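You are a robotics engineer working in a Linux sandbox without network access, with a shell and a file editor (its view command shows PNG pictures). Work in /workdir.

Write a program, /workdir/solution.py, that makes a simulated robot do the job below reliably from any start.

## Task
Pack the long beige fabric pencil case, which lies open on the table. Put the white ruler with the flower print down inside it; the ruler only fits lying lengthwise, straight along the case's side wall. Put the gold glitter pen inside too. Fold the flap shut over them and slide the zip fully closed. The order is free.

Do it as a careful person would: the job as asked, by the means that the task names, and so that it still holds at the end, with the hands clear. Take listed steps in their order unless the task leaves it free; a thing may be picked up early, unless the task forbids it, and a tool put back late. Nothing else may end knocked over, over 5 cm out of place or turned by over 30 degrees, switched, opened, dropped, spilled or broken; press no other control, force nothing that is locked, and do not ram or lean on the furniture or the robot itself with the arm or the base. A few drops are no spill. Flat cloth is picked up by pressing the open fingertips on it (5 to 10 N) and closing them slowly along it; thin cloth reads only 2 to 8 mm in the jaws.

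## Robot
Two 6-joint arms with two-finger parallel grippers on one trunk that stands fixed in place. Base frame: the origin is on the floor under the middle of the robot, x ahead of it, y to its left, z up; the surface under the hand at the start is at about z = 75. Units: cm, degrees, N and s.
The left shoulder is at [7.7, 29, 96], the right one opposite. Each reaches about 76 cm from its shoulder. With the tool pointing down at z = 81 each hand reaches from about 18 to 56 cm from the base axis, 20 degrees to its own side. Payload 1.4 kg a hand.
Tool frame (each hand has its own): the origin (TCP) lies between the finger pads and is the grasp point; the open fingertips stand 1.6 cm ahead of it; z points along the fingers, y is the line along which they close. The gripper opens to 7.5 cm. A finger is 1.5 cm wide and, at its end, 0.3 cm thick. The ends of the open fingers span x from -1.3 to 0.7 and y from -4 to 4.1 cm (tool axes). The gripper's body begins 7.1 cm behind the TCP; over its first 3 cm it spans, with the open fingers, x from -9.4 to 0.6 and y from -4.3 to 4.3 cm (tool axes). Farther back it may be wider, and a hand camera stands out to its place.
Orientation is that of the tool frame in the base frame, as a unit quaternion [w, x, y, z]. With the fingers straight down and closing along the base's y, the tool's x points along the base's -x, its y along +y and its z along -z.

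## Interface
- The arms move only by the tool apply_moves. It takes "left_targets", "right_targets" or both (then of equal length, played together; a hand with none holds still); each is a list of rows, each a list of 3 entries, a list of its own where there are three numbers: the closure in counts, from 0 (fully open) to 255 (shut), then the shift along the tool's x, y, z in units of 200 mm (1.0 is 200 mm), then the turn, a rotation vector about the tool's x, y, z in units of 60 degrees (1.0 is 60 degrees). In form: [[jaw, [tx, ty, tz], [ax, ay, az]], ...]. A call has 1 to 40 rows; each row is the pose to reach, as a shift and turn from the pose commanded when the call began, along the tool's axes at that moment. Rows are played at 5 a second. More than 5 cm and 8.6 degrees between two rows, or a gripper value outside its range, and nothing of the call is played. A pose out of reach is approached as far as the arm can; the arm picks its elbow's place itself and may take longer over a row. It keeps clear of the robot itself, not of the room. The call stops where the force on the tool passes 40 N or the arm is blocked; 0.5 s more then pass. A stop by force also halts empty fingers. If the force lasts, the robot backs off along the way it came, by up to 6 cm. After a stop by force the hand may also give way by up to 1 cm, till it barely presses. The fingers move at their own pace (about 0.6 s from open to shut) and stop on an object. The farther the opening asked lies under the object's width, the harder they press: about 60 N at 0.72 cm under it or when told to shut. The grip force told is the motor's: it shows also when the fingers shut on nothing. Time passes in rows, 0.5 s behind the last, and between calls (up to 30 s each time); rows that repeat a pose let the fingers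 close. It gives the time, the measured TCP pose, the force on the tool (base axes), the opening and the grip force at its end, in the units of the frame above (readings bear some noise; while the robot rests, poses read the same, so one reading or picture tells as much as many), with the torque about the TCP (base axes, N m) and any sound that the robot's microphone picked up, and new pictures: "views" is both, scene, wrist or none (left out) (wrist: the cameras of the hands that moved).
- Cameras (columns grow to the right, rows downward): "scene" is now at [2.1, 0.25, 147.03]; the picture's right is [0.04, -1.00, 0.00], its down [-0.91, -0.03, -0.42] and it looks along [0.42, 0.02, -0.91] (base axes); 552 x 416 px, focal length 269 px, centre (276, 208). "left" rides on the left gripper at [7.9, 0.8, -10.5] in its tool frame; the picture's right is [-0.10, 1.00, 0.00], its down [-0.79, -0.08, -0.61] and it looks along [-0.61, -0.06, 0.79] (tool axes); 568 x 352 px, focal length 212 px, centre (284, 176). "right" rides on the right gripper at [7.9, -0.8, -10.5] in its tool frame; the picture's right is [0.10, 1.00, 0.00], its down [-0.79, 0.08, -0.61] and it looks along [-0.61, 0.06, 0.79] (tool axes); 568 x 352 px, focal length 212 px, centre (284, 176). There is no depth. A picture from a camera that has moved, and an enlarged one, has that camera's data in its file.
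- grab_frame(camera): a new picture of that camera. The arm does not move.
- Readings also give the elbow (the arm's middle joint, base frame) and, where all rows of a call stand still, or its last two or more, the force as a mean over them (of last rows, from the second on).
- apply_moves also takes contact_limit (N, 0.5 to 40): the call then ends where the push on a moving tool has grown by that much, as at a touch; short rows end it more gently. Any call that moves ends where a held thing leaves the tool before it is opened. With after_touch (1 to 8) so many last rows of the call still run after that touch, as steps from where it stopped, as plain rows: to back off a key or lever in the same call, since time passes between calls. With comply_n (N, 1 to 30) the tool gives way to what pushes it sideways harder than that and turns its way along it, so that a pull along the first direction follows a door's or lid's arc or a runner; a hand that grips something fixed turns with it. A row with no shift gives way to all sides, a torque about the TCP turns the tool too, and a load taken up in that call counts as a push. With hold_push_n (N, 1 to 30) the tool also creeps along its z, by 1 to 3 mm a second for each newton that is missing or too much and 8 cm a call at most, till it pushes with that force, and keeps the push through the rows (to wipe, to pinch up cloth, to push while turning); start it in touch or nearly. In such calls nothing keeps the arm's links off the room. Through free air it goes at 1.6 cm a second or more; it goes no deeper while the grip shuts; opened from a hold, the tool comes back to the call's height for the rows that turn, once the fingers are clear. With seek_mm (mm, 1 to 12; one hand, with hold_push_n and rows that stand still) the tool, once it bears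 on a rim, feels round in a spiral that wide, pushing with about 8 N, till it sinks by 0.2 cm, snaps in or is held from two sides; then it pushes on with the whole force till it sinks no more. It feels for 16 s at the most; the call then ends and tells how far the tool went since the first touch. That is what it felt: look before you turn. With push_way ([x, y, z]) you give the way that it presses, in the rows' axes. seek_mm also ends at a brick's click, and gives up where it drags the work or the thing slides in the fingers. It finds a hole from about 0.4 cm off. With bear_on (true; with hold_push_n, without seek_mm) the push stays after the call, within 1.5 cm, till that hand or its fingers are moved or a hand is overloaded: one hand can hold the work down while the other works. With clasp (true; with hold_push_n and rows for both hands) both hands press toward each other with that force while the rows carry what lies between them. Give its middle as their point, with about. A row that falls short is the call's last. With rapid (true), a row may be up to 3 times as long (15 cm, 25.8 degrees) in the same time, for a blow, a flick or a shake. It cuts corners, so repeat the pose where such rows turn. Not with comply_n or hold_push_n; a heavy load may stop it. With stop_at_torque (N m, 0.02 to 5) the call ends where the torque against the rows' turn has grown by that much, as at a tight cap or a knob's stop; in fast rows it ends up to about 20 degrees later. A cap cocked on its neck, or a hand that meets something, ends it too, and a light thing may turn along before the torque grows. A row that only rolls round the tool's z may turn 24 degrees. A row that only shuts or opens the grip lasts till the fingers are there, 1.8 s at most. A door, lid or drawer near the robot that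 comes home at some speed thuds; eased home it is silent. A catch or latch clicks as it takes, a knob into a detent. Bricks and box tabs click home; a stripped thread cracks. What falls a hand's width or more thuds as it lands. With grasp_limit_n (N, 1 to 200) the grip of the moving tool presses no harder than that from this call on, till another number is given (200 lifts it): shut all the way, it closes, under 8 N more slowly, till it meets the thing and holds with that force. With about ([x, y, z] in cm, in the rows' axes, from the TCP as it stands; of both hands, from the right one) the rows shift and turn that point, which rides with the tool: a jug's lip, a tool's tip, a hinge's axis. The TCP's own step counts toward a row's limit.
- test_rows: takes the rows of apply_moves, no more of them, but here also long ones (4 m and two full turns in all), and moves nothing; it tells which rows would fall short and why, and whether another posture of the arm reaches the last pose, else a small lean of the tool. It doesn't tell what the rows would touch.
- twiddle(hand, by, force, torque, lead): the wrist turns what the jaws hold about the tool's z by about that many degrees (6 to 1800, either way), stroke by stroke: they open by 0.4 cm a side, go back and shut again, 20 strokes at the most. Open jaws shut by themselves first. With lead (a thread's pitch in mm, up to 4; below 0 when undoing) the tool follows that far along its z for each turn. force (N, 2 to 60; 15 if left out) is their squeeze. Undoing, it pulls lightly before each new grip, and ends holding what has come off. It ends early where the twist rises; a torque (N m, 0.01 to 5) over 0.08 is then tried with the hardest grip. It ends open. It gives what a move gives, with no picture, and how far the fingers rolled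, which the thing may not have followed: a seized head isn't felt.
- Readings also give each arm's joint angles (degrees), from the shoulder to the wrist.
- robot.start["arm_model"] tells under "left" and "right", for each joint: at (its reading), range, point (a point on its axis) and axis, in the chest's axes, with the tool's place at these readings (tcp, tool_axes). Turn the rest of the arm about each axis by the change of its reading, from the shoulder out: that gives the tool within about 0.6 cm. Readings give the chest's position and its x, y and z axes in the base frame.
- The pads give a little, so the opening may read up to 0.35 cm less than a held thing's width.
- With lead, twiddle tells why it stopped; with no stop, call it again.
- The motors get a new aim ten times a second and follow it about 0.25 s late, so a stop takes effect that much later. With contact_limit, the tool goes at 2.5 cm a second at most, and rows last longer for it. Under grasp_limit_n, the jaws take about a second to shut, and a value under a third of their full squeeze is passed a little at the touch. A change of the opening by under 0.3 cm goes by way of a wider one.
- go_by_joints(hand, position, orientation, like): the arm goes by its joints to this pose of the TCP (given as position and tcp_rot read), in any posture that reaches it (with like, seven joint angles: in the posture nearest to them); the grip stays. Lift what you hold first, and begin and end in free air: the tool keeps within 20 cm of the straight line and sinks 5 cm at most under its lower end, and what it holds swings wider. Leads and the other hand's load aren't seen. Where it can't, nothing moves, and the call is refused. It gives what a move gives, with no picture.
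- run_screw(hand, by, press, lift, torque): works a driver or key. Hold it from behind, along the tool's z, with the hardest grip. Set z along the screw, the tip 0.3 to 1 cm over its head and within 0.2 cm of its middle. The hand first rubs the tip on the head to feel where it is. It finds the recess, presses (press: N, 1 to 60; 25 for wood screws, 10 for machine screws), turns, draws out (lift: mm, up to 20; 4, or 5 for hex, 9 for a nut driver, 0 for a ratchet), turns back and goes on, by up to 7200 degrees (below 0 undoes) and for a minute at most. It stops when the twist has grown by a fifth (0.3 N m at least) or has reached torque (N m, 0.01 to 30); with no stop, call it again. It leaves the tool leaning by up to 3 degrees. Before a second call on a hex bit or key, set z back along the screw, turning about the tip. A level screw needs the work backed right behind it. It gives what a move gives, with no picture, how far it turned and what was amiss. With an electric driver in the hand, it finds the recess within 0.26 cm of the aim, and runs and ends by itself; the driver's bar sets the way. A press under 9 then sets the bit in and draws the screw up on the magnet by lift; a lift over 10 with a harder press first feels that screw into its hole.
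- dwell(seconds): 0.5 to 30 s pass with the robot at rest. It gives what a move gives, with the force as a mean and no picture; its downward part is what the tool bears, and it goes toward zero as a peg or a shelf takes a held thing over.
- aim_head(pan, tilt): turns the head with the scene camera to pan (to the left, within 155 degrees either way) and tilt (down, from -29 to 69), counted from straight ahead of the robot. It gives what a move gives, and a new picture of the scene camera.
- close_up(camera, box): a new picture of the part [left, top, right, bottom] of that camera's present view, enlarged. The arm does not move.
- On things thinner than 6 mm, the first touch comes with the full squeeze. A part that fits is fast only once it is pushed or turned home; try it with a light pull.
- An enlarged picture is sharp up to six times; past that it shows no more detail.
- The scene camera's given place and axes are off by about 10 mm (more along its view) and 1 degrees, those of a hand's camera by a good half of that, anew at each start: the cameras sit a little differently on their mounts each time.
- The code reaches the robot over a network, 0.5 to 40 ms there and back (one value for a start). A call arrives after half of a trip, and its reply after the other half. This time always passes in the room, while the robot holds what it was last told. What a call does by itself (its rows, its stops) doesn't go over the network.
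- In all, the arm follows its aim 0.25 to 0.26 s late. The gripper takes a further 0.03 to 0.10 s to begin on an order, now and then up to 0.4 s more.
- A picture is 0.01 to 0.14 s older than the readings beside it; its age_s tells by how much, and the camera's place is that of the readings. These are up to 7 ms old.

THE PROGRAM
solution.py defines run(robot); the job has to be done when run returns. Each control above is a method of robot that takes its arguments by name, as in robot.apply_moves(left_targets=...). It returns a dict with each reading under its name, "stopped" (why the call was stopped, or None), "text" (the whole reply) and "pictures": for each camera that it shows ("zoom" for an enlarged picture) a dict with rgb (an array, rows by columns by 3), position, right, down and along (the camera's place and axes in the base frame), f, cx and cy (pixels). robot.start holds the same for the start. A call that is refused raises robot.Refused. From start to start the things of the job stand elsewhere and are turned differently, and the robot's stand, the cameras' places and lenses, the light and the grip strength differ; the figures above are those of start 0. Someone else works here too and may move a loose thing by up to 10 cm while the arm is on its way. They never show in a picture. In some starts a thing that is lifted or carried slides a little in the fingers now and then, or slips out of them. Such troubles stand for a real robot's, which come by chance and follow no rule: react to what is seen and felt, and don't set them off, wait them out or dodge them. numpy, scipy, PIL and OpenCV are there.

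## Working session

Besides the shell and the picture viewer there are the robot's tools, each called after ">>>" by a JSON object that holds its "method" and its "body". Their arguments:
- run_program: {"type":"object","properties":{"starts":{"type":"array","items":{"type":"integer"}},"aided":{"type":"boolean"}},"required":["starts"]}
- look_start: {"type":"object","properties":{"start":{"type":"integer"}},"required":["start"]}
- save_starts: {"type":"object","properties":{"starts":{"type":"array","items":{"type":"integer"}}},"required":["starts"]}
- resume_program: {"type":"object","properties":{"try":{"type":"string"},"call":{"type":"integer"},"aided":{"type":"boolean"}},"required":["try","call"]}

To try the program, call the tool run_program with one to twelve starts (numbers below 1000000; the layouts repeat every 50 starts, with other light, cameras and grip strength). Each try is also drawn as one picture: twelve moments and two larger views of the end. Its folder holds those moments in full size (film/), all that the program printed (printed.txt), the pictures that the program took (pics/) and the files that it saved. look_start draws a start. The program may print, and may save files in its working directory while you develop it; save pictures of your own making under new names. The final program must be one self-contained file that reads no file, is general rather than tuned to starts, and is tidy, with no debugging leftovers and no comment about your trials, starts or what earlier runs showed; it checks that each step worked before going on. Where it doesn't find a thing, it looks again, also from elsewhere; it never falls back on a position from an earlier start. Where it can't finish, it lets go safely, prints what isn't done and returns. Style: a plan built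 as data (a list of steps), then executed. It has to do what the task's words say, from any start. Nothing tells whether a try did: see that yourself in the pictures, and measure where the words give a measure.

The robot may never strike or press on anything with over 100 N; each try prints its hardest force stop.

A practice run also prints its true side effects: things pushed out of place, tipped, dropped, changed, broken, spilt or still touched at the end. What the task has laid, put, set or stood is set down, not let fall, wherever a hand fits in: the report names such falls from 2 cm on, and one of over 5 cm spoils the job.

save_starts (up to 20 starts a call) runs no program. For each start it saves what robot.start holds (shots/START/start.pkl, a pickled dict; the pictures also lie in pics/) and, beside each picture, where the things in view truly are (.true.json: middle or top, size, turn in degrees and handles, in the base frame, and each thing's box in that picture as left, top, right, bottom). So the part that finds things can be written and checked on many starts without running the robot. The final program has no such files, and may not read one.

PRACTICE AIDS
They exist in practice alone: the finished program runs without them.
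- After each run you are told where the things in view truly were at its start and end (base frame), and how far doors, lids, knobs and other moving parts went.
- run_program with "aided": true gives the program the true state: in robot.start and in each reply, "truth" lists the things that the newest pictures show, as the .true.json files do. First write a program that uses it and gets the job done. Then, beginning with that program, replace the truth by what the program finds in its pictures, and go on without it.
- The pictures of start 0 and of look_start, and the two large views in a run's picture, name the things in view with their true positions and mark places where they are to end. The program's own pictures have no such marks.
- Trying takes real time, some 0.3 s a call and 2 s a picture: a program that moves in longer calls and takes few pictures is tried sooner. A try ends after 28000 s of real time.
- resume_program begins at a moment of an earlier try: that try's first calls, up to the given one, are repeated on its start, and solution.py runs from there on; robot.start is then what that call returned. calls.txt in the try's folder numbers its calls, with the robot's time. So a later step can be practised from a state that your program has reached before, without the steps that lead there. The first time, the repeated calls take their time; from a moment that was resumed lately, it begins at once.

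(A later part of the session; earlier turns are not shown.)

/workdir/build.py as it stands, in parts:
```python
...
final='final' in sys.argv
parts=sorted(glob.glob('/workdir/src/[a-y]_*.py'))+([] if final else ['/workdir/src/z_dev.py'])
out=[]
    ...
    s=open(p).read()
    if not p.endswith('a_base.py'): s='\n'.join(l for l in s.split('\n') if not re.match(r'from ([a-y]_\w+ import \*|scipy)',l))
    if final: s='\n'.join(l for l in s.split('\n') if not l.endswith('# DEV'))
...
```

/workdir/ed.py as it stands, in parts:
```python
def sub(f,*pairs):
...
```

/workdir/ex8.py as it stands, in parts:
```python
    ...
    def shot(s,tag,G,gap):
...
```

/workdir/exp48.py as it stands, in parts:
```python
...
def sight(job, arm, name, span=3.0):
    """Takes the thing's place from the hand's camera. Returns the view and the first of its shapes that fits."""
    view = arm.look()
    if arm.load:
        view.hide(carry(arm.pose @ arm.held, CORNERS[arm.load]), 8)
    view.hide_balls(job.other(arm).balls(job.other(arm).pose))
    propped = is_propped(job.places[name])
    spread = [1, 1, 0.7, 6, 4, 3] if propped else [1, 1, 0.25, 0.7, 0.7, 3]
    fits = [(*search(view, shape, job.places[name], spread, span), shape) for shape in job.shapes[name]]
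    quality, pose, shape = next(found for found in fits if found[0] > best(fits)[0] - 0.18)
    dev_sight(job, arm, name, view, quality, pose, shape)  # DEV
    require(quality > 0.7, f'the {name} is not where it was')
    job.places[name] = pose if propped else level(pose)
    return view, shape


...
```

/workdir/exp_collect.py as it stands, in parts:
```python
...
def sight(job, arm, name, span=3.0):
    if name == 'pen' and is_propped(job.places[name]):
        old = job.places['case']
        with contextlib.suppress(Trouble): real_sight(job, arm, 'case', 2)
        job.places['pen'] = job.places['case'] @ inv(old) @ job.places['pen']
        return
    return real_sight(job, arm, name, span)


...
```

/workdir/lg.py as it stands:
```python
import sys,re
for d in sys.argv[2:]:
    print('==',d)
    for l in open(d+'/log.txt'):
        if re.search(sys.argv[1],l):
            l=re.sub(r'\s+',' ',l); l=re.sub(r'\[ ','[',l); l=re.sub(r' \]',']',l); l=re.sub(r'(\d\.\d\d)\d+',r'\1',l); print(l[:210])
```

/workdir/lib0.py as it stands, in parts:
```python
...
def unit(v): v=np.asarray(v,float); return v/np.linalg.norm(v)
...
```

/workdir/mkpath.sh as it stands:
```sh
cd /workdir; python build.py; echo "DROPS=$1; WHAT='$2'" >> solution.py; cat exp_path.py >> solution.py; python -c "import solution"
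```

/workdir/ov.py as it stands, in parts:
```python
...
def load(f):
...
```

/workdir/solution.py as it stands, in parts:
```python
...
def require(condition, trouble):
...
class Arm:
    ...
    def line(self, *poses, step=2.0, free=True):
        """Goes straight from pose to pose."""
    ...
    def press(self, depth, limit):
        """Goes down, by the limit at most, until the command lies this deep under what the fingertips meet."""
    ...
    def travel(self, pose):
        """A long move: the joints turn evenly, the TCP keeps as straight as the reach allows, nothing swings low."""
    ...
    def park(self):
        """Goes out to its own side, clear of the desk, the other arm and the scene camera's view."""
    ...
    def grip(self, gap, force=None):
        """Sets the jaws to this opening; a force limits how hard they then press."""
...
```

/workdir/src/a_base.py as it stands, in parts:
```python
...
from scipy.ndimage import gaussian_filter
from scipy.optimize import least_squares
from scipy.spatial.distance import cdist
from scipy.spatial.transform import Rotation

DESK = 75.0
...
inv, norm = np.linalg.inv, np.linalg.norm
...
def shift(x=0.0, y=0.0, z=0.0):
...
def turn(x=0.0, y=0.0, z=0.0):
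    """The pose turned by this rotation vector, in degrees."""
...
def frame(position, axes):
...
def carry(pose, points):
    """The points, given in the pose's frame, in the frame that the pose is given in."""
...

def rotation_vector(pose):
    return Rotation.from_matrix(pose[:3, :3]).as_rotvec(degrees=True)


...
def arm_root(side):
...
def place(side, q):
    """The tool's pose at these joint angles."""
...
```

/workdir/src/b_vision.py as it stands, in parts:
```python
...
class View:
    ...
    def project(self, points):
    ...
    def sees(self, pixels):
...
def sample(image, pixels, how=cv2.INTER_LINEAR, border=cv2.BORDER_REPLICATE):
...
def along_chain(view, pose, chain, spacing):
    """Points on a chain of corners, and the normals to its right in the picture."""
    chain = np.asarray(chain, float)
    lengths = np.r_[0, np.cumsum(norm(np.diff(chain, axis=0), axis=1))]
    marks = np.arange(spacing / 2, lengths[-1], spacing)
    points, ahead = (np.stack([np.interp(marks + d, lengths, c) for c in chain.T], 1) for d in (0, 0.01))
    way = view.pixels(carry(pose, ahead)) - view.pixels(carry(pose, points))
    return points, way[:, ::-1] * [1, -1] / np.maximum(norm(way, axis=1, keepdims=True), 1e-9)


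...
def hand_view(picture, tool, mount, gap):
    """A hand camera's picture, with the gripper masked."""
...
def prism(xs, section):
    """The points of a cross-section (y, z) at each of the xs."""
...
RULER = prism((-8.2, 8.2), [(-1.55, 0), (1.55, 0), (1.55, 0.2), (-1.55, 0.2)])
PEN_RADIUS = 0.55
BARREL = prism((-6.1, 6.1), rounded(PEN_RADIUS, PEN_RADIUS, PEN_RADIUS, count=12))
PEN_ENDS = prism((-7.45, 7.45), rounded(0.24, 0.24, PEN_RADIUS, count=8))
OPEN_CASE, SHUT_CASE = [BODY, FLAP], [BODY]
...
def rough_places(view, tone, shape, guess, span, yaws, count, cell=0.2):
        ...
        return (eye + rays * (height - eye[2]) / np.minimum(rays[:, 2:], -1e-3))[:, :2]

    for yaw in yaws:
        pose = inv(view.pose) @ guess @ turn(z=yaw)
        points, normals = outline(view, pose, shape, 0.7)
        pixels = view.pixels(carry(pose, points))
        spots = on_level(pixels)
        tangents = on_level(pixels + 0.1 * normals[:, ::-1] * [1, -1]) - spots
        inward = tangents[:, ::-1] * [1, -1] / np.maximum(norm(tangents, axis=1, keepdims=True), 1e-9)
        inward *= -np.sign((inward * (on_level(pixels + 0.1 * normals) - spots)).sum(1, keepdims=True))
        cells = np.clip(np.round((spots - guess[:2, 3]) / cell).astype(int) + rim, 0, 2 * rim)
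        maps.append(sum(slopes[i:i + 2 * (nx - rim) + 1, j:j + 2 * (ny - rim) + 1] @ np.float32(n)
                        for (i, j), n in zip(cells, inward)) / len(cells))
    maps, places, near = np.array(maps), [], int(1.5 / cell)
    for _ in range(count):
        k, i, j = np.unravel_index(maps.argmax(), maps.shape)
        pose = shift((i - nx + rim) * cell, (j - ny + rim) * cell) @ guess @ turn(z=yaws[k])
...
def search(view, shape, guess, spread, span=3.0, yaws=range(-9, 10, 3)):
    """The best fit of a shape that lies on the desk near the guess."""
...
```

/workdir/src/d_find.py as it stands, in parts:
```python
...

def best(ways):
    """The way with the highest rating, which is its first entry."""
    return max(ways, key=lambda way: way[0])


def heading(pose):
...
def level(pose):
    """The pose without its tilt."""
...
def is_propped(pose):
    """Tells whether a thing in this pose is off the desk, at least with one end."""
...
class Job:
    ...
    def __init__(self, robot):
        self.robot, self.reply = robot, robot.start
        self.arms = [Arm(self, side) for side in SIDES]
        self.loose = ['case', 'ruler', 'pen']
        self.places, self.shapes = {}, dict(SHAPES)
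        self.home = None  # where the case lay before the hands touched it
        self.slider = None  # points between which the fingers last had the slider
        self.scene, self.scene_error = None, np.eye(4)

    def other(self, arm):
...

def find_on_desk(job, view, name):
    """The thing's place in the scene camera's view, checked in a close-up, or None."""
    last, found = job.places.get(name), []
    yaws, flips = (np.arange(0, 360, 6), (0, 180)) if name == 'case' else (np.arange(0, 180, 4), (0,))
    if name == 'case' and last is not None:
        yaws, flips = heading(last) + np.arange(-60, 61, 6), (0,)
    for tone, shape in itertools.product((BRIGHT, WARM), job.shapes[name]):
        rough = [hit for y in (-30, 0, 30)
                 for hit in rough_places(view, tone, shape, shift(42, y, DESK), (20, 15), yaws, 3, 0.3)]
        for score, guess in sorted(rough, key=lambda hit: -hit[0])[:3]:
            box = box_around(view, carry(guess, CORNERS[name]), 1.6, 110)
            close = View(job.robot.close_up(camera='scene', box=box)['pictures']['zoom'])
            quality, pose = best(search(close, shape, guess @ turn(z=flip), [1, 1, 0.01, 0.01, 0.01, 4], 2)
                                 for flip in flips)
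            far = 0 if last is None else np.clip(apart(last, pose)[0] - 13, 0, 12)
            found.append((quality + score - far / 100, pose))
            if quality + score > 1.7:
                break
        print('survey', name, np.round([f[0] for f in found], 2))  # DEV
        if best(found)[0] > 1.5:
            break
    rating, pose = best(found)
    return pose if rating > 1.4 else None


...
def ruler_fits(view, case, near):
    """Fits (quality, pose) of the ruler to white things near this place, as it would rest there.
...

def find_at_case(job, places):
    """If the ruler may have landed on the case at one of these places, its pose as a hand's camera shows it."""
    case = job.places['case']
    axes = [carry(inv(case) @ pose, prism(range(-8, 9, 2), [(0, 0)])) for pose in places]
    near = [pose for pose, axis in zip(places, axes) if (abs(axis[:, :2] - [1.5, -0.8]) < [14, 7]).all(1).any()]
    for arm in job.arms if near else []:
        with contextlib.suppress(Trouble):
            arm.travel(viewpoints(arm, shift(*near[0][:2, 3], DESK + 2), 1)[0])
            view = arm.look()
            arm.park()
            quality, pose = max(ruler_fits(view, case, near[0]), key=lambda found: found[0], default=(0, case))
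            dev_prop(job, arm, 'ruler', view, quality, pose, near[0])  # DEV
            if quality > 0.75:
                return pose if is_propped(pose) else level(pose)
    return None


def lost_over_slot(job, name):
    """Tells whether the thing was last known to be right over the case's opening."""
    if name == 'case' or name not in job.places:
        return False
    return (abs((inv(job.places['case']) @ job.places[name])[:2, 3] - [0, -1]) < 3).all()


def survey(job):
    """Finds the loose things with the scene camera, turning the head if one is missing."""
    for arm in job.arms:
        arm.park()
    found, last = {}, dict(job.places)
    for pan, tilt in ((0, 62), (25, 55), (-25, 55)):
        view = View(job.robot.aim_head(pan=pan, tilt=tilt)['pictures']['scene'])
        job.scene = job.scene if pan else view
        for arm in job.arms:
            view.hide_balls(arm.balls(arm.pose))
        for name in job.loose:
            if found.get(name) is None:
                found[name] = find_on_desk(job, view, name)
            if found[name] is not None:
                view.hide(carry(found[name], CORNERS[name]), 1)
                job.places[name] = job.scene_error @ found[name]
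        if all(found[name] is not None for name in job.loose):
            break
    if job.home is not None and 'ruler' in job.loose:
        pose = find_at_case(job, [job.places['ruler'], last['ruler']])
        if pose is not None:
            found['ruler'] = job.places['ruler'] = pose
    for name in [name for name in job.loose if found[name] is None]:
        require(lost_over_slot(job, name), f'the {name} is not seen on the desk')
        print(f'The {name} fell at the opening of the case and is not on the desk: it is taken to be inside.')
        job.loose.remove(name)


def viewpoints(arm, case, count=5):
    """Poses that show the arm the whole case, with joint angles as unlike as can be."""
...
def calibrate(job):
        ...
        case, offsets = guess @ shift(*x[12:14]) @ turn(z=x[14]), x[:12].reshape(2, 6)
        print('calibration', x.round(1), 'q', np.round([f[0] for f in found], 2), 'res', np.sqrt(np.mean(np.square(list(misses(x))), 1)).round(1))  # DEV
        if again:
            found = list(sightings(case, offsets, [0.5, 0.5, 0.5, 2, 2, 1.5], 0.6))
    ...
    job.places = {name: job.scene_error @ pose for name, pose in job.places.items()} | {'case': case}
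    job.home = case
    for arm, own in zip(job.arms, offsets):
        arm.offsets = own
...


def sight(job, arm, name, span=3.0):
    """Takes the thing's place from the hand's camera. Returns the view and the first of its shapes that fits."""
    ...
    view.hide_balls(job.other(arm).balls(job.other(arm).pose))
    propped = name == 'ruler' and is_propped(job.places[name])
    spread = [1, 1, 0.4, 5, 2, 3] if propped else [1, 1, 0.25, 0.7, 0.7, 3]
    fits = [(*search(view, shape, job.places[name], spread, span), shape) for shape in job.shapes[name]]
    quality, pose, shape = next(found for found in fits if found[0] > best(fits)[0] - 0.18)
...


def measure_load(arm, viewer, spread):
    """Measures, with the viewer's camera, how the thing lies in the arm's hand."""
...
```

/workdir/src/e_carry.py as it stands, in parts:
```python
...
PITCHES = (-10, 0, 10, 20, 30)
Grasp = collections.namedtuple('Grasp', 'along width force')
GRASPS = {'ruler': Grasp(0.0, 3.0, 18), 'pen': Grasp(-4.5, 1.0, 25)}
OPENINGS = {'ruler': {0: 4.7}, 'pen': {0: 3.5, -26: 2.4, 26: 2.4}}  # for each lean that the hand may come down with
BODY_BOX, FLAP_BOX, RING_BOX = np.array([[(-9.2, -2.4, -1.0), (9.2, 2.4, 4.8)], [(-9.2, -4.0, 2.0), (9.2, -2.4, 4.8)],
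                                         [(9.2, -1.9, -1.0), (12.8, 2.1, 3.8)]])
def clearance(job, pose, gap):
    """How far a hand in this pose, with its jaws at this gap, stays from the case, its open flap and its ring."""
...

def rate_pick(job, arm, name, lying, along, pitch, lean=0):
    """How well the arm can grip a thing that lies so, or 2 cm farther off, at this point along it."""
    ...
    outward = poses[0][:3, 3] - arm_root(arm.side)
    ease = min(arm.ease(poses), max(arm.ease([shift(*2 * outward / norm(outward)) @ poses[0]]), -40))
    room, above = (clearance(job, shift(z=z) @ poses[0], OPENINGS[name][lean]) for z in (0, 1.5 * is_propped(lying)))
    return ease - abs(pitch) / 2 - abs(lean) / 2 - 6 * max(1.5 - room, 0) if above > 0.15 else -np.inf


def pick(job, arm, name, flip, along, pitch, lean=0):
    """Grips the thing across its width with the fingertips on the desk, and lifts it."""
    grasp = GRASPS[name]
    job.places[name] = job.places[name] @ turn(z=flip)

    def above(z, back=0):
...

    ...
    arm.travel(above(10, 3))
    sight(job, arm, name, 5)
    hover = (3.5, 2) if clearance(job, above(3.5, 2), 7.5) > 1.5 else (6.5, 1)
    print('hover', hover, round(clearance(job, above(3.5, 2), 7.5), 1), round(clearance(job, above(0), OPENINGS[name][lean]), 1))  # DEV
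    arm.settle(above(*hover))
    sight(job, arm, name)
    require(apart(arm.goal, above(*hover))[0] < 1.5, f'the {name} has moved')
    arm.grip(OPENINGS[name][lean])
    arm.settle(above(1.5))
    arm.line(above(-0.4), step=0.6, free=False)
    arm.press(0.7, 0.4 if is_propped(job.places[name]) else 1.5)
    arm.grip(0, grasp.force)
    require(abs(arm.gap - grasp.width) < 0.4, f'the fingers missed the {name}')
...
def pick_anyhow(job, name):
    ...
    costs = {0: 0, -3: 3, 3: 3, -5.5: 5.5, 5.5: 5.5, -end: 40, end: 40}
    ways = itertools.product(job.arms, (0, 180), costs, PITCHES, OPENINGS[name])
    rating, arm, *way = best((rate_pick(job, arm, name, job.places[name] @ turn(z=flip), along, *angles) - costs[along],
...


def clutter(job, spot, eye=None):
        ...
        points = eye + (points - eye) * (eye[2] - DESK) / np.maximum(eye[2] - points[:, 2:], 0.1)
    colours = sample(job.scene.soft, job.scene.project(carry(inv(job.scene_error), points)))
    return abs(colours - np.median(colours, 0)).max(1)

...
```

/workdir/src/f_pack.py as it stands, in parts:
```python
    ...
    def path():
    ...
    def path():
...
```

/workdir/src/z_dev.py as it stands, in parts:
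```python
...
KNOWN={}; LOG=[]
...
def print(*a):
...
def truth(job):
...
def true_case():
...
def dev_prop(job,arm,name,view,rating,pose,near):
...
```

```bash
cd /workdir && python lg.py 'survey pen|DROP|pen at' runs/055_* | cut -c1-150 | head -120
```

```text
== runs/055_start12
survey pen [1.61 1.56 1.55] 
DROP 6 of 25 near from 5 
 pen at [32.5 -2.3 75.6] in case [7.56 -3.41 0.6] z[-0.2 1.4] yaw 15 tilt 168 
survey pen [1.58 1.52 1.51] 
 pen at [32.5 -2.3 75.6] in case [7.56 -3.41 0.6] z[-0.2 1.4] yaw 15 tilt 168 
DROP 70 of 108 near from 29 
 pen at [38.3 5.3 80.1] in case [-1.88 -2.47 5.1] z[3.5 6.7] yaw 58 tilt 139 
survey pen [1.24 1.23 1.15] 
survey pen [1.24 1.23 1.15 1.33 1.28 1.18] 
survey pen [1.32 1.31 1.13] 
survey pen [1.32 1.31 1.13 1.43 1.36 1.24] 
 pen at [38.3 5.3 80.1] in case [-1.88 -2.47 5.1] z[3.5 6.7] yaw 58 tilt 139 
 pen at [38.3 5.3 80.1] in case [-1.88 -2.47 5.1] z[3.5 6.7] yaw 58 tilt 139 
survey pen [1.36 1.11 1.37] 
survey pen [1.36 1.11 1.37 1.41 1.41 1.38] 
 pen at [38.3 5.3 80.1] in case [-1.88 -2.47 5.1] z[3.5 6.7] yaw 58 tilt 139 
 pen at [38.3 5.3 80.1] in case [-1.88 -2.47 5.1] z[3.5 6.7] yaw 58 tilt 139 
survey pen [1.32 1.23 1.2] 
survey pen [1.32 1.23 1.2 1.41 1.35 1.18] 
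 pen at [38.3 5.3 80.1] in case [-1.88 -2.47 5.1] z[3.5 6.7] yaw 58 tilt 139 
 pen at [38.3 5.3 80.1] in case [-1.88 -2.47 5.1] z[3.5 6.7] yaw 58 tilt 139 
survey pen [1.21 1.28 1.28] 
survey pen [1.21 1.28 1.28 1.39 1.34 0.9] 
survey pen [1.25 1.25 1.19] 
survey pen [1.25 1.25 1.19 1.3 1.15 1.1] 
survey pen [1.2 1.2 1.17] 
survey pen [1.2 1.2 1.17 1.4 1.34 0.94] 
 pen at [38.3 5.3 80.1] in case [-1.88 -2.47 5.1] z[3.5 6.7] yaw 58 tilt 139 
 pen at [38.3 5.3 80.1] in case [-1.88 -2.47 5.1] z[3.5 6.7] yaw 58 tilt 139 
survey pen [1.28 1.22 1.21] 
survey pen [1.28 1.22 1.21 1.41 1.33 0.94] 
 pen at [38.3 5.3 80.1] in case [-1.88 -2.47 5.1] z[3.5 6.7] yaw 58 tilt 139 
 pen at [38.3 5.3 80.1] in case [-1.88 -2.47 5.1] z[3.5 6.7] yaw 58 tilt 139 
== runs/055_start16
survey pen [1.62 1.56 1.53] 
DROP 24 of 80 near from 20 
 pen at [44.4 -5.5 75.6] in case [13.04 -5.77 0.6] z[-0.2 1.4] yaw 55 tilt 45 
survey pen [1.6 1.54 1.51] 
 pen at [44.4 -5.5 75.6] in case [13.04 -5.77 0.6] z[-0.2 1.4] yaw 55 tilt 45 
DROP 39 of 72 near from 13 
 pen at [42.1 -0.2 78.7] in case [8.28 -2.49 3.7] z[1.2 6.2] yaw -50 tilt 58 
survey pen [1.1 0.96 0.95] 
survey pen [1.1 0.96 0.95 0.59 0.67 0.58] 
survey pen [1.23 0.88 0.93] 
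survey pen [1.23 0.88 0.93 1.27 1.21 0.62] 
survey pen [1.08 1. 1.07] 
survey pen [1.08 1. 1.07 0.64 0.59 0.67] 
 pen at [42.1 -0.2 78.7] in case [8.28 -2.49 3.7] z[1.2 6.2] yaw -50 tilt 58 
 pen at [42.1 -0.2 78.7] in case [8.28 -2.49 3.7] z[1.2 6.2] yaw -50 tilt 58 
survey pen [1.07 1.24 1.2] 
survey pen [1.07 1.24 1.2 0.63 0.62 0.6] 
survey pen [1.25 0.9 1.25] 
survey pen [1.25 0.9 1.25 1.27 1.24 1.04] 
survey pen [1. 1.1 0.89] 
survey pen [1. 1.1 0.89 0.59 0.58 0.65] 
 pen at [42.1 -0.2 78.7] in case [8.28 -2.49 3.7] z[1.2 6.2] yaw -50 tilt 58 
 pen at [42.1 -0.2 78.7] in case [8.28 -2.49 3.7] z[1.2 6.2] yaw -50 tilt 58 
survey pen [0.98 0.98 0.97] 
survey pen [0.98 0.98 0.97 0.68 0.62 0.59] 
survey pen [1.26 0.9 0.85] 
survey pen [1.26 0.9 0.85 1.27 1.24 1.1] 
survey pen [1. 1.1 0.91] 
survey pen [1. 1.1 0.91 0.61 0.56 0.58] 
 pen at [42.1 -0.2 78.7] in case [8.28 -2.49 3.7] z[1.2 6.2] yaw -50 tilt 58 
 pen at [42.1 -0.2 78.7] in case [8.28 -2.49 3.7] z[1.2 6.2] yaw -50 tilt 58 
survey pen [0.94 1.24 1.21] 
survey pen [0.94 1.24 1.21 0.59 0.61 0.59] 
survey pen [1.26 0.89 0.93] 
survey pen [1.26 0.89 0.93 1.28 1.24 0.66] 
survey pen [1.11 1.03 0.9] 
survey pen [1.11 1.03 0.9 0.62 0.58 0.66] 
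 pen at [42.1 -0.2 78.7] in case [8.28 -2.49 3.7] z[1.2 6.2] yaw -50 tilt 58 
 pen at [42.1 -0.2 78.7] in case [8.28 -2.49 3.7] z[1.2 6.2] yaw -50 tilt 58 
survey pen [0.94 1.21 1.19] 
survey pen [0.94 1.21 1.19 0.59 0.58 0.69] 
survey pen [0.94 0.92 0.84] 
survey pen [0.94 0.92 0.84 1.27 1.23 0.69] 
survey pen [1.09 0.99 0.92] 
survey pen [1.09 0.99 0.92 0.65 0.68 0.59] 
 pen at [42.1 -0.2 78.7] in case [8.28 -2.49 3.7] z[1.2 6.2] yaw -50 tilt 58 
 pen at [42.1 -0.2 78.7] in case [8.28 -2.49 3.7] z[1.2 6.2] yaw -50 tilt 58 
== runs/055_start21
survey pen [1.65 1.6 1.54] 
 pen at [33.9 -0.4 75.6] in case [-1.33 -11.78 0.6] z[0. 1.2] yaw -44 tilt 0 
survey pen [1.64 1.6 1.55] 
 pen at [33.9 -0.4 75.6] in case [-1.33 -11.78 0.6] z[0. 1.2] yaw -44 tilt 0 
 pen at [33.9 -0.4 75.6] in case [-1.33 -11.78 0.6] z[0. 1.2] yaw -44 tilt 0 
survey pen [1.64 1.61 1.55] 
 pen at [33.9 -0.4 75.6] in case [-1.33 -11.78 0.6] z[0. 1.2] yaw -44 tilt 0 
 pen at [33.5 -1.2 75.6] in case [-1.09 -12.6 0.6] z[0. 1.2] yaw -46 tilt 0 
survey pen [1.6 1.58 1.57] 
 pen at [33.5 -1.2 75.6] in case [-1.09 -12.6 0.6] z[0. 1.2] yaw -46 tilt 0 
DROP 27 of 88 near from 5 
 pen at [36.9 2.6 78.5] in case [-1.99 -7.58 3.5] z[0. 6.9] yaw 88 tilt 89 
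survey pen [1.42 1.13 1.36] 
survey pen [1.42 1.13 1.36 1.38 1.36 1.3] 
 pen at [36.9 2.6 78.5] in case [-1.99 -7.58 3.5] z[0. 6.9] yaw 88 tilt 89 
DROP 6 of 56 near from 0 
 pen at [36.5 1.6 78.2] in case [-1.45 -8.51 3.2] z[0. 6.4] yaw 67 tilt 82 
survey pen [1.5 1.48 1.46] 
survey pen [1.5 1.48 1.46 0.85 0.84 1.26] 
 pen at [36.5 1.6 78.2] in case [-1.45 -8.51 3.2] z[0. 6.4] yaw 67 tilt 82 
DROP end 
 pen at [43.5 9.3 77.7] in case [-3.41 -0.23 2.7] z[0.5 5.] yaw 7 tilt 88 
== runs/055_start25
survey pen [1.61 1.6 1.54] 
DROP 33 of 58 near from 26 
 pen at [40.6 -5. 75.6] in case [6.23 -6.25 0.6] z[0. 1.2] yaw 29 tilt 0 
survey pen [1.6 1.53 1.53] 
 pen at [40.6 -5. 75.6] in case [6.23 -6.25 0.6] z[0. 1.2] yaw 29 tilt 0 
DROP 21 of 22 near from 3 
 pen at [36.9 3. 76.] in case [-0.51 -0.57 1.] z[0.1 1.8] yaw -4 tilt 134 
survey pen [1.02 1.02 0.84] 
survey pen [1.02 1.02 0.84 0.6 0.57 0.95] 
survey pen [0.99 0.9 0.97] 
survey pen [0.99 0.9 0.97 0.76 0.56 0.53] 
survey pen [0.93 0.88 0.94] 
survey pen [0.93 0.88 0.94 0.62 0.6 0.76] 
 pen at [36.9 3. 76.] in case [-0.51 -0.57 1.] z[0.1 1.8] yaw -4 tilt 134 
```

```bash
cd /workdir && cp -r src src_056 && ls runs/055_start12 runs/055_start12/pics | head -40; ls runs/055_start12/pics | grep scene | head -30; grep -n "survey pen" -A1 runs/055_start{29,3,33,37,41,44,48,7}/log.txt | grep "pen at" | cut -c1-170 | sort -u -k4 | head -40
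```

```text
runs/055_start12:
calls.txt
film
film.png
log.pkl
log.txt
pics
printed.txt
sends.txt
solution.py
v00_ruler.jpg
v01_ruler.jpg
v02_load.jpg
v03_load.jpg
v04_case.jpg
v05_pen.jpg
v06_pen.jpg
v07_pen.jpg
v08_pen.jpg
v09_pen.jpg
v10_pen.jpg
v11_pen.jpg
v12_pen.jpg
v13_pen.jpg
v14_pen.jpg
v15_pen.jpg
v16_pen.jpg
v17_pen.jpg
v18_pen.jpg

runs/055_start12/pics:
000_left.json
000_left.png
000_right.json
000_right.png
000_scene.json
000_scene.png
004_scene.json
004_scene.png
005_zoom.json
000_scene.json
000_scene.png
004_scene.json
004_scene.png
121_scene.json
121_scene.png
188_scene.json
188_scene.png
196_scene.json
196_scene.png
228_scene.json
228_scene.png
259_scene.json
259_scene.png
292_scene.json
292_scene.png
300_scene.json
300_scene.png
307_scene.json
307_scene.png
319_scene.json
319_scene.png
352_scene.json
352_scene.png
runs/055_start7/log.txt-23-    pen at [ 43.4 -26.   75.6] in case [ 2.56 14.23  0.6 ] z[0.  1.2] yaw -23 tilt 0
runs/055_start37/log.txt-23-    pen at [ 45.2 -22.2  75.6] in case [10.27 20.78  0.6 ] z[0.  1.2] yaw -43 tilt 0
runs/055_start41/log.txt-30-    pen at [ 45.6 -11.4  75.6] in case [16.2 -9.5  0.6] z[0.  1.2] yaw -65 tilt 0
runs/055_start33/log.txt-65-    pen at [ 47.5 -11.5  75.5] in case [-1.39  5.87  0.5 ] z[0.  1.1] yaw 1 tilt 90
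runs/055_start33/log.txt-53-    pen at [ 48.  -11.3  75.5] in case [-1.79  5.52  0.5 ] z[0.  1.1] yaw -1 tilt 90
runs/055_start33/log.txt-23-    pen at [ 55.4 -26.2  75.6] in case [-13.64  17.2    0.6 ] z[0.  1.2] yaw -54 tilt 0
runs/055_start48/log.txt-60-    pen at [32.7  1.3 75.6] in case [ 2.39 -7.38  0.6 ] z[-0.2  1.4] yaw 6 tilt 45
runs/055_start48/log.txt-51-    pen at [32.7  1.3 75.6] in case [ 2.42 -6.99  0.6 ] z[-0.2  1.4] yaw 6 tilt 45
runs/055_start48/log.txt-72-    pen at [33.8  2.9 75.5] in case [ 0.98 -6.08  0.5 ] z[0.  1.1] yaw 5 tilt 90
runs/055_start44/log.txt-46-    pen at [37.9 -7.2 75.6] in case [16.03  6.15  0.6 ] z[0.  1.2] yaw 79 tilt 0
runs/055_start48/log.txt-38-    pen at [37.9 -8.  78. ] in case [12.06 -2.45  3.  ] z[-0.1  6. ] yaw -35 tilt 60
runs/055_start44/log.txt-33-    pen at [39.6 -9.9 75.6] in case [16.58  9.29  0.6 ] z[0.  1.2] yaw 79 tilt 0
runs/055_start37/log.txt-54-    pen at [41.  -6.4 75.5] in case [3.85 5.75 0.5 ] z[0.  1.1] yaw -3 tilt 90
runs/055_start3/log.txt-33-    pen at [45.8  1.5 75.6] in case [-6.7 -9.1  0.6] z[0.  1.2] yaw -22 tilt 0
runs/055_start41/log.txt-60-    pen at [46.7 -8.2 75.6] in case [12.64 -8.08  0.6 ] z[0.  1.2] yaw -51 tilt 0
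runs/055_start41/log.txt-73-    pen at [47.   3.1 75.5] in case [ 1.34 -8.08  0.5 ] z[-0.3  1.3] yaw -6 tilt 135
runs/055_start29/log.txt-42-    pen at [48.6 -0.8 77.2] in case [-11.22  -8.02   2.2 ] z[0.  4.5] yaw 62 tilt 14
runs/055_start3/log.txt-46-    pen at [49.3 -2.9 75.6] in case [-2.3 -5.6  0.6] z[-0.2  1.4] yaw -5 tilt 45
```

```bash
cd /workdir && cat > t78.py <<'EOF'
import sys,glob,json; sys.path.insert(0,'src')
from d_find import *
rows=[]
for r in ('12','16','21','25','33','44'):
    vs=[]
    for f in sorted(glob.glob(f'runs/055_start{r}/pics/*_scene.json'))[1:]:
        j=json.load(open(f))
        if abs(j['along'][1])<.08: vs.append((j,cv2.imread(f[:-4]+'png')))
    print(r,[(np.round(j['position'],2).tolist(),np.round(j['along'],4).tolist()) for j,_ in vs[:3]])
    a,b=(cv2.GaussianBlur(np.float32(v[1]),(0,0),.7) for v in (vs[0],vs[-1]))
    d=norm(a-b,axis=2)
    rows.append(np.hstack([vs[0][1],vs[-1][1],cv2.cvtColor(np.uint8(np.clip(d*4,0,255)),cv2.COLOR_GRAY2BGR)])[70:290]); print(np.percentile(d[100:260],[50,90,99]))
cv2.imwrite('m.png',np.vstack(rows))
EOF
python t78.py
```

```text
12 [([2.55, -0.01, 147.4], [0.4702, -0.0003, -0.8826]), ([2.55, -0.01, 147.4], [0.4702, -0.0003, -0.8826]), ([2.55, -0.01, 147.4], [0.4702, -0.0003, -0.8826])]
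[  1.28621912  11.29164944 174.92315414]
16 [([2.52, 0.01, 147.38], [0.4673, 0.0005, -0.8841]), ([2.52, 0.01, 147.38], [0.4674, 0.0005, -0.8841]), ([2.52, 0.01, 147.38], [0.4674, 0.0005, -0.8841])]
[  7.82880497  29.77401619 117.31032021]
21 [([2.54, 0.01, 147.38], [0.4687, 0.0007, -0.8833]), ([2.54, 0.01, 147.38], [0.4688, 0.0006, -0.8833]), ([2.54, 0.01, 147.38], [0.4688, 0.0006, -0.8833])]
[  2.4982543   10.077841   110.72545921]
25 [([2.55, -0.01, 147.4], [0.4701, -0.0004, -0.8826]), ([2.55, -0.01, 147.4], [0.4701, -0.0004, -0.8826]), ([2.55, -0.01, 147.4], [0.4701, -0.0004, -0.8826])]
[ 2.56974471  6.6135994  66.58025887]
33 [([2.53, 0.0, 147.39], [0.4688, 0.0004, -0.8833]), ([2.53, 0.0, 147.39], [0.4687, 0.0004, -0.8834]), ([2.53, 0.0, 147.39], [0.4687, 0.0004, -0.8834])]
[ 1.14277637  5.0203342  74.87550743]
44 [([2.54, -0.01, 147.4], [0.47, -0.0008, -0.8827]), ([2.54, -0.01, 147.4], [0.4699, -0.0008, -0.8827]), ([2.54, -0.01, 147.4], [0.4699, -0.0008, -0.8827])]
[ 2.04590321  5.81969728 68.21100029]
```

View /workdir/m.png

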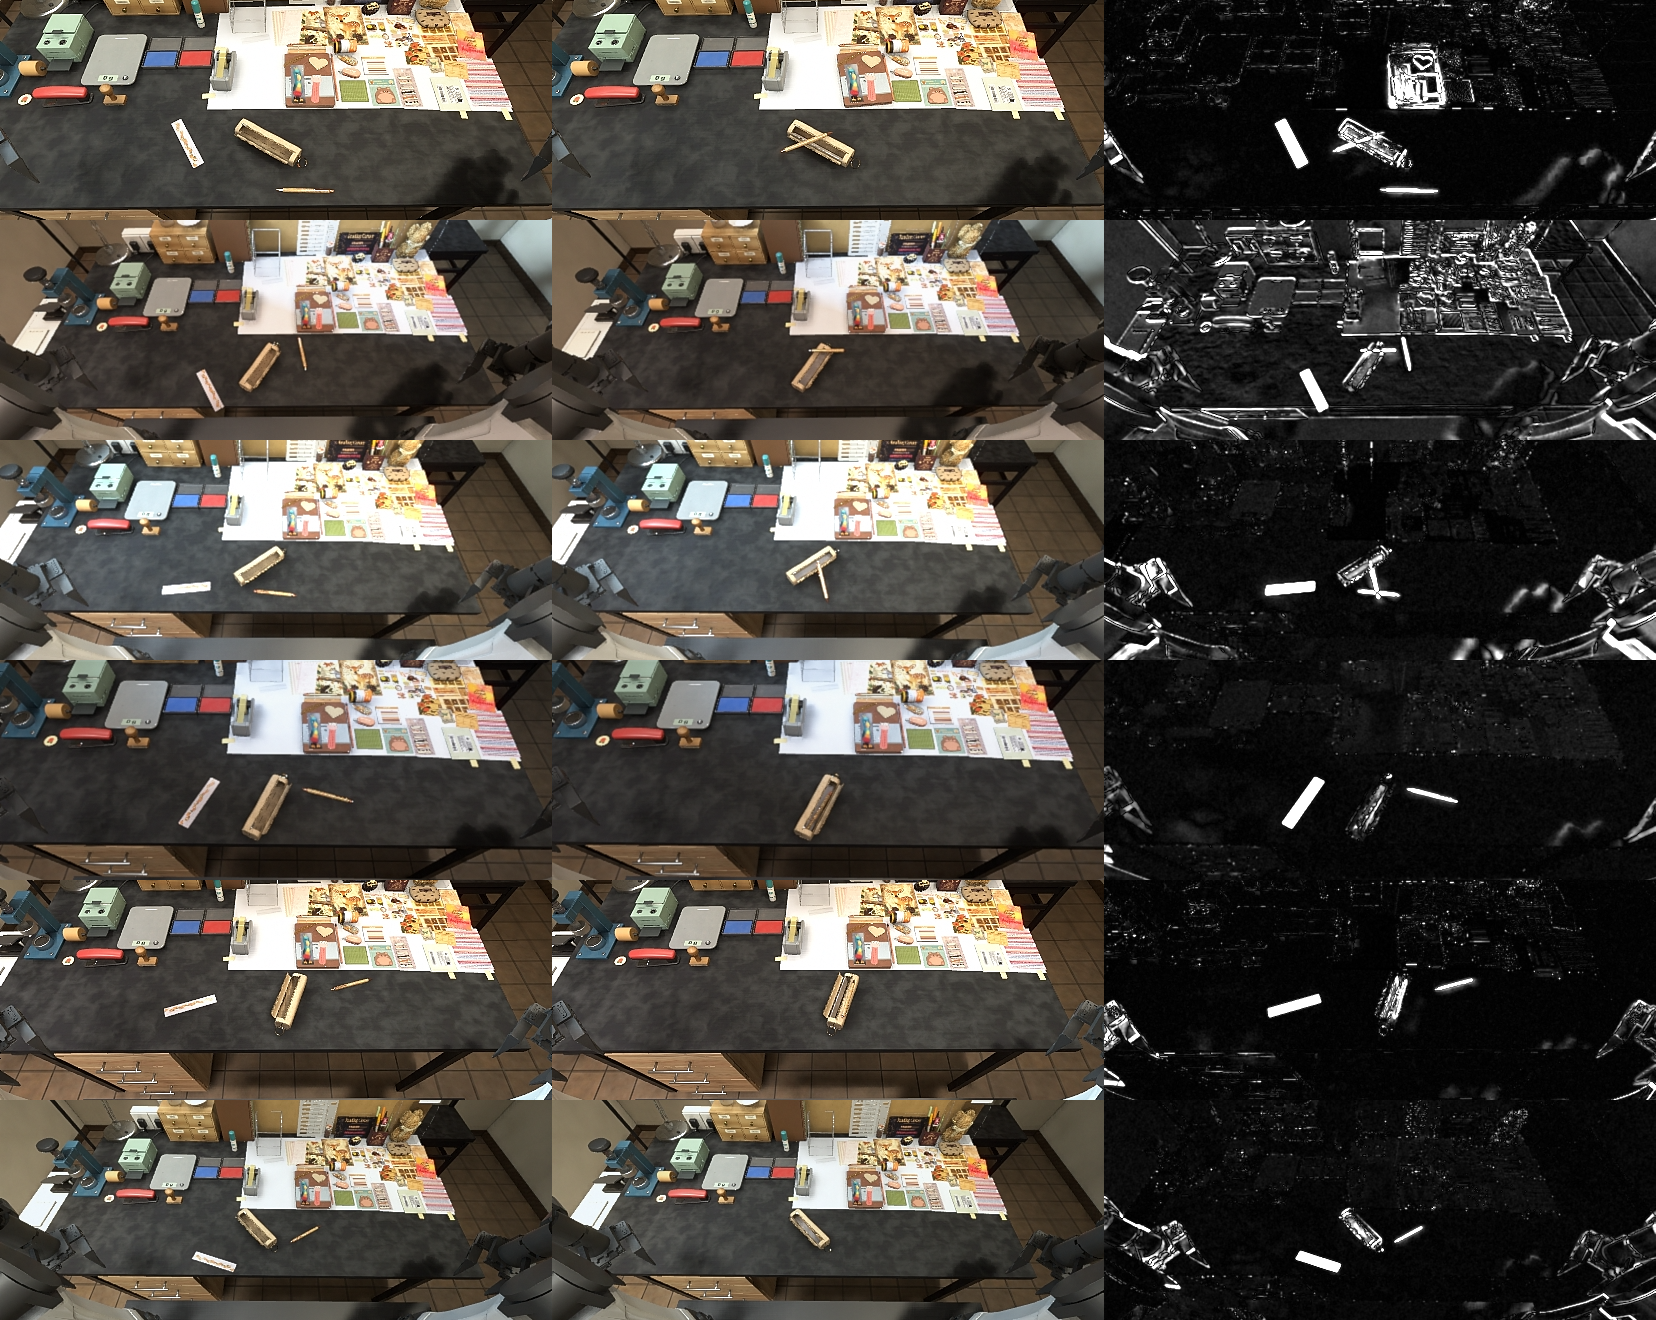

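```bash
cd /workdir && python - <<'EOF'
from ed import sub
sub('d_find.py',
("""        self.home = None  # where the case lay before the hands touched it
""","""        self.home = None  # where the case lay before the hands touched it
        self.shots = []  # the hands' pictures of it there, each after its arm and joint angles
"""),
("        self.scene, self.scene_error = None, np.eye(4)\n","        self.scenes, self.scene_error = [], np.eye(4)  # the scene camera's views straight ahead\n"),
('''def find_on_desk(job, view, name):
''','''def is_background(job, pose):
    """Tells whether this place still looks as it did at first, when none of the things lay there."""
    first, now = job.scenes[0], job.scenes[-1]
    pixels = first.project(carry(pose, np.mgrid[-5:6, -1:1:9j, 0:1][..., 0].T))
    change = np.where(first.sees(pixels), norm(sample(now.soft - first.soft, pixels), axis=2), np.inf)
    return now is not first and np.median(change.max(0)) < 50


def find_on_desk(job, view, name):
'''),
("            found.append((quality + score - far / 100, pose))\n            if quality + score > 1.7:",
 "            found.append((quality + score - far / 100 - 0.5 * is_background(job, pose), pose))\n            if found[-1][0] > 1.7:"),
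('''def find_at_case(job, places):
    """If the ruler may have landed on the case at one of these places, its pose as a hand's camera shows it."""
    case = job.places['case']
    axes = [carry(inv(case) @ pose, prism(range(-8, 9, 2), [(0, 0)])) for pose in places]
    near = [pose for pose, axis in zip(places, axes) if (abs(axis[:, :2] - [1.5, -0.8]) < [14, 7]).all(1).any()]
    for arm in job.arms if near else []:
        with contextlib.suppress(Trouble):
            arm.travel(viewpoints(arm, shift(*near[0][:2, 3], DESK + 2), 1)[0])
            view = arm.look()
            arm.park()
            quality, pose = max(ruler_fits(view, case, near[0]), key=lambda found: found[0], default=(0, case))
            dev_prop(job, arm, 'ruler', view, quality, pose, near[0])  # DEV
            if quality > 0.75:
                return pose if is_propped(pose) else level(pose)
    return None


def lost_over_slot(job, name):
    """Tells whether the thing was last known to be right over the case's opening."""
    if name == 'case' or name not in job.places:
        return False
    return (abs((inv(job.places['case']) @ job.places[name])[:2, 3] - [0, -1]) < 3).all()
''','''def ruler_at_case(job, near):
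    """The pose of the ruler on or at the case, near this place, as a hand's camera shows it; or None."""
    case = job.places['case']
    for arm in job.arms:
        with contextlib.suppress(Trouble):
            arm.travel(viewpoints(arm, shift(*near[:2, 3], DESK + 2), 1)[0])
            view = arm.look()
            arm.park()
            quality, pose = max(ruler_fits(view, case, near), key=lambda found: found[0], default=(0, case))
            dev_prop(job, arm, 'ruler', view, quality, pose, near)  # DEV
            if quality > 0.75:
                return pose if is_propped(pose) else level(pose)
    return None


def new_gold(view, case, old, old_case):
    """How much each pixel has turned golden, from 0 to 1, since the old view from about the same place."""
    def tones(image):
        return np.log(cv2.GaussianBlur(image, (0, 0), 1.2) + 12) @ np.float32([(1, 6, 12), (1, 0, -12), (1, -6, 0)]) / 3

    def aligned(pose, z):
        square = prism((-9, 9), [(-3, z), (3, z)])
        corners = np.float32([old.project(carry(old_case, square)), view.project(carry(pose, square))])
        return tones(cv2.warpPerspective(old.rgb, cv2.getPerspectiveTransform(*corners), view.clear.shape[::-1]))

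    now, by_case, by_desk = tones(view.rgb), aligned(case, 3.5), aligned(old_case, 0.5)
    change = np.min([norm(now - np.roll(then, step, (0, 1)), axis=2)
                     for then in (by_case, by_desk) for step in itertools.product((-2, 0, 2), repeat=2)], 0)
    fabric = np.median(sample(by_case, view.project(carry(case, prism(range(-8, 9), [(1.2, 4)]))))[:, 1])
    golden = np.clip(1 + (now[..., 1] - max(fabric, 0.6)) / 0.3, 0, 1)
    return cv2.GaussianBlur(np.clip(4 * change - 0.3, 0, 1) * golden, (0, 0), 2)


def likeliest_pen(votes):
    """The mean vote and the pose of the pen that has the most votes(points) along it, in the case's frame."""
    def rated(lines):
        points = lines[:, None, :3] + np.linspace(-7, 7, 22)[:, None] * unit(lines[:, None, 3:])
        return votes(points).mean(1) + np.minimum(points[..., 2].min(1) - PEN_RADIUS, 0)

    random = np.random.default_rng(0)
    grid = np.mgrid[-20:20:0.5, -15:15:0.5, 0.5:7:0.5].reshape(3, 80, -1).T
    a, b = random.choice(grid.reshape(-1, 3)[np.argsort(-votes(grid).ravel())[:400]], (2, 6000))
    lines = np.c_[a + random.uniform(size=(len(a), 1)) * (b - a), unit(b - a)][norm(b - a, axis=1) > 2]
    for size in np.geomspace(1.5, 0.1, 12):
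        lines = np.repeat(lines[np.argsort(-rated(lines))[:30]], 50, 0)
        lines += size * random.normal(size=lines.shape) * np.repeat([0.3, 0.05], 3)
        lines[:, :3] += size * random.normal(size=(len(lines), 1)) * lines[:, 3:]
    rating, (x, y, z, *way) = best(zip(rated(lines), lines))
    yaw, tilt = np.degrees([np.arctan2(way[1], way[0]), np.arcsin(unit(way)[2])])
    if abs(tilt) < 8 and z < CASE_TOP + PEN_RADIUS:
        z, tilt = CASE_TOP * (z > 2.6) + PEN_RADIUS, 0
    return rating, shift(x, y, z) @ turn(z=yaw) @ turn(y=-tilt) @ shift(z=-PEN_RADIUS)


def pen_at_case(job):
    """The pose of the pen on, at or in the case, from what is new in a hand's views of the case; or None."""
    def votes(points):
        pixels = [view.project(carry(case, points)) for view, case, _ in looks]
        seen = [view.sees(spots) for (view, _, _), spots in zip(looks, pixels)]
        golds = [sample(gold, spots) for (_, _, gold), spots in zip(looks, pixels)]
        return np.multiply(golds, seen).sum(0) / (sum(seen) + 0.5)

    arm, looks = min(job.arms, key=lambda arm: norm(arm_root(arm.side) - job.home[:3, 3])), []
    for _, angles, picture in [shot for shot in job.shots if shot[0] is arm]:
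        tool = place(arm.side, angles + arm.offsets)
        arm.travel(tool)
        old, view = hand_view(picture, tool, arm.mount, 7.5), arm.look()
        (_, old_case), (quality, case) = (search(*pair, LYING, 2) for pair in (
            (old, OPEN_CASE, job.home), (view, OPEN_CASE, job.places['case'])))
        if quality > 0.6:
            looks.append((view, case, new_gold(view, case, old, old_case)))
    arm.park()
    rating, pose = likeliest_pen(votes) if len(looks) > 2 else (0, None)
    dev_pen(job, looks, rating, pose)  # DEV
    return job.places['case'] @ pose if rating > 0.5 else None


def is_at_case(job, pose):
    """Tells whether a thing that lay or fell here may be touching the case."""
    axis = carry(inv(job.places['case']) @ pose, prism(range(-8, 9, 2), [(0, 0)]))
    return (abs(axis[:, :2] - [1.5, -0.8]) < [14, 7]).all(1).any()


def is_at_slot(job, pose, within):
    """Tells whether a thing in this pose has its middle, seen from above, this near to that of the opening."""
    return (abs((inv(job.places['case']) @ pose)[:2, 3] - [0, -1]) < within).all()


def look_at_case(job, found, last):
    """Adds to what is found if the thing being packed may have landed on the case, where it is hard to tell."""
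    name = job.loose[1]
    near = [pose for pose in (job.places[name], last[name]) if is_at_case(job, pose)]
    pose = None if not near else ruler_at_case(job, near[0]) if name == 'ruler' else pen_at_case(job)
    if pose is not None and name == 'pen' and is_at_slot(job, pose, (2, 1.2) if is_propped(pose) else (3, 2.5)):
        job.places[name] = job.places[name] if found[name] is not None else pose
    elif pose is not None:
        found[name] = job.places[name] = pose
'''),
("        job.scene = job.scene if pan else view\n","        job.scenes += [] if pan else [view]\n"),
("""    if job.home is not None and 'ruler' in job.loose:
        pose = find_at_case(job, [job.places['ruler'], last['ruler']])
        if pose is not None:
            found['ruler'] = job.places['ruler'] = pose
    for name in [name for name in job.loose if found[name] is None]:
        require(lost_over_slot(job, name), f'the {name} is not seen on the desk')
""","""    if job.home is not None and len(job.loose) > 1:
        look_at_case(job, found, last)
    for name in [name for name in job.loose if found[name] is None]:
        require(job.home is not None and name != 'case' and is_at_slot(job, job.places[name], 3),
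                f'the {name} is not seen on the desk')
"""),
("    job.home = case\n","    job.home, job.shots = case, shots\n"),
("    spread = [1, 1, 0.4, 5, 2, 3] if propped else [1, 1, 0.25, 0.7, 0.7, 3]\n    fits = [(*search(view, shape, job.places[name], spread, span), shape) for shape in job.shapes[name]]",
 "    spread = PROPPED if propped else LYING\n    fits = [(*search(view, shape, job.places[name], spread, span), shape) for shape in job.shapes[name]]"),
('''    view = arm.look()
    if arm.load:
''','''    propped = is_propped(job.places[name])
    if name == 'pen' and propped:
        return sight_by_case(job, arm, name)
    view = arm.look()
    if arm.load:
'''),
("    propped = name == 'ruler' and is_propped(job.places[name])\n",""),
('''def measure_load(''','''def sight_by_case(job, arm, name):
    """Takes the place of a thing that rests on the case from that of the case, if enough of it is in view."""
    on_case = inv(job.places['case']) @ job.places[name]
    with contextlib.suppress(Trouble):
        sight(job, arm, 'case', 2)
    job.places[name] = job.places['case'] @ on_case


def measure_load('''),
("""def best(ways):""","""LYING, PROPPED = [1, 1, 0.25, 0.7, 0.7, 3], [1, 1, 0.4, 5, 2, 3]  # how far a thing's pose may be from the guess


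def best(ways):"""),
("from scipy.optimize import least_squares\n\n\n# ---------------------------------------- finding","from scipy.optimize import least_squares\n\n# ---------------------------------------- finding"),
)
sub('d_find.py',
('''    propped = is_propped(job.places[name])
    if name == 'pen' and propped:
        return sight_by_case(job, arm, name)
    view = arm.look()
''','''    view, propped = arm.look(), name != 'case' and is_propped(job.places[name])
'''))
sub('a_base.py',('''def rotation_vector(pose):''','''def unit(vectors):
    return vectors / np.maximum(norm(vectors, axis=-1, keepdims=True), 1e-9)


def rotation_vector(pose):'''))
sub('b_vision.py',("PEN_RADIUS = 0.55\n","CASE_TOP, PEN_RADIUS = 4.05, 0.55\n"),
("way[:, ::-1] * [1, -1] / np.maximum(norm(way, axis=1, keepdims=True), 1e-9)","unit(way)[:, ::-1] * [1, -1]"),
("tangents[:, ::-1] * [1, -1] / np.maximum(norm(tangents, axis=1, keepdims=True), 1e-9)","unit(tangents)[:, ::-1] * [1, -1]"))
sub('e_carry.py',
("sample(job.scene.soft, job.scene.project(carry(inv(job.scene_error), points)))","sample(job.scenes[-1].soft, job.scenes[-1].project(carry(inv(job.scene_error), points)))"),
("shift(*2 * outward / norm(outward))","shift(*2 * unit(outward))"),
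("OPENINGS = {'ruler': {0: 4.7}, 'pen': {0: 3.5, -26: 2.4, 26: 2.4}}  # for each lean that the hand may come down with\n",
 "LEANS = {'ruler': (0,), 'pen': (0, -26, 26)}  # sideways, to get the fingers down beside the case\n"),
("""Grasp = collections.namedtuple('Grasp', 'along width force')
GRASPS = {'ruler': Grasp(0.0, 3.0, 18), 'pen': Grasp(-4.5, 1.0, 25)}""","""Grasp = collections.namedtuple('Grasp', 'along width force')
GRASPS = {'ruler': Grasp(0.0, 3.0, 18), 'pen': Grasp(-4.5, 1.0, 25)}"""),
('''def rate_pick(''','''def opening(name, lying, lean):
    """How far apart the fingers are as they come down round the thing."""
    return 4.7 if name == 'ruler' else 2.3 if lean or is_propped(lying) else 3.5


def rate_pick('''),
("    room, above = (clearance(job, shift(z=z) @ poses[0], OPENINGS[name][lean]) for z in (0, 1.5 * is_propped(lying)))",
 "    room, above = (clearance(job, shift(z=z) @ poses[0], opening(name, lying, lean))\n                   for z in (0, 1.5 * is_propped(lying)))"),
("""    grasp = GRASPS[name]
""","""    grasp, propped = GRASPS[name], is_propped(job.places[name])
    look = sight_by_case if propped and name == 'pen' else sight
"""),
("    sight(job, arm, name, 5)\n","    look(job, arm, name, 5)\n"),("    sight(job, arm, name)\n","    look(job, arm, name, 3)\n"),
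("round(clearance(job, above(0), OPENINGS[name][lean]), 1)","round(clearance(job, above(0), opening(name, job.places[name], lean)), 1)"),
("    arm.grip(OPENINGS[name][lean])\n","    arm.grip(opening(name, job.places[name], lean))\n"),
("""    arm.line(above(-0.4), step=0.6, free=False)
    arm.press(0.7, 0.4 if is_propped(job.places[name]) else 1.5)
""","""    if look is sight:
        arm.line(above(-0.4), step=0.6, free=False)
        arm.press(0.7, 0.4 if propped else 1.5)
    else:
        arm.line(above(0), step=0.6, free=False)
"""),
)
sub('d_find.py',("def sight_by_case(job, arm, name):","def sight_by_case(job, arm, name, span):"),("        sight(job, arm, 'case', 2)\n    job.places[name] =","        sight(job, arm, 'case', span)\n    job.places[name] ="))
open('src/z_dev.py','a').write('''
def dev_pen(job,looks,rating,pose):
    T=truth(job); t=KNOWN.get('glitter pen')
    if pose is not None:
        print(f"  penfit n {len(looks)} rating {rating:.2f} at {carry(pose,[0,0,.55])} yaw {(heading(pose)+90)%180-90:.0f} tilt {np.degrees(np.arcsin(pose[2,0])):.0f}",'TRUE',carry(inv(true_case()),t['centre']),f"z{np.array(t['foot_top_z'])-75} yaw {(t['yaw']-KNOWN['pencil case']['yaw']+90)%180-90:.0f}",'' if 'glitter pen' in T else 'stale')
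        a=[];b=[]
        for v,c,m in looks:
            im=v.rgb.astype(np.uint8)[:,:,::-1].copy(); m=cv2.cvtColor(np.uint8(m*255),cv2.COLOR_GRAY2BGR)
            for I in (im,m):
                for p in v.project(carry(c@pose,[[-7,0,.55],[7,0,.55]])): cv2.circle(I,tuple(p.astype(int)),3,(0,255,0),1)
            a.append(im[:230,90:480]); b.append(m[:230,90:480])
        cv2.imwrite(f'v{len(LOG):02d}_penfit.jpg',np.vstack([np.hstack(a),np.hstack(b)]))
    else: print('  penfit none',len(looks))
    LOG.append(dict(kind='penfit',looks=[(v.rgb.astype(np.uint8),v.clear,v.pose,v.f,v.centre,c,np.uint8(m*255)) for v,c,m in looks],rating=rating,pose=pose,truth=dict(KNOWN)))
''')
EOF
grep -n "job.scene\b\|OPENINGS" src/*.py; sed -i 's/PITCHES, OPENINGS\[name\])/PITCHES, LEANS[name])/' src/e_carry.py; sh mkpath.sh 2 pen; python -m pyflakes solution.py 2>&1 | head
```

```text
src/e_carry.py:95:    ways = itertools.product(job.arms, (0, 180), costs, PITCHES, OPENINGS[name])
python3.13: No module named pyflakes
```

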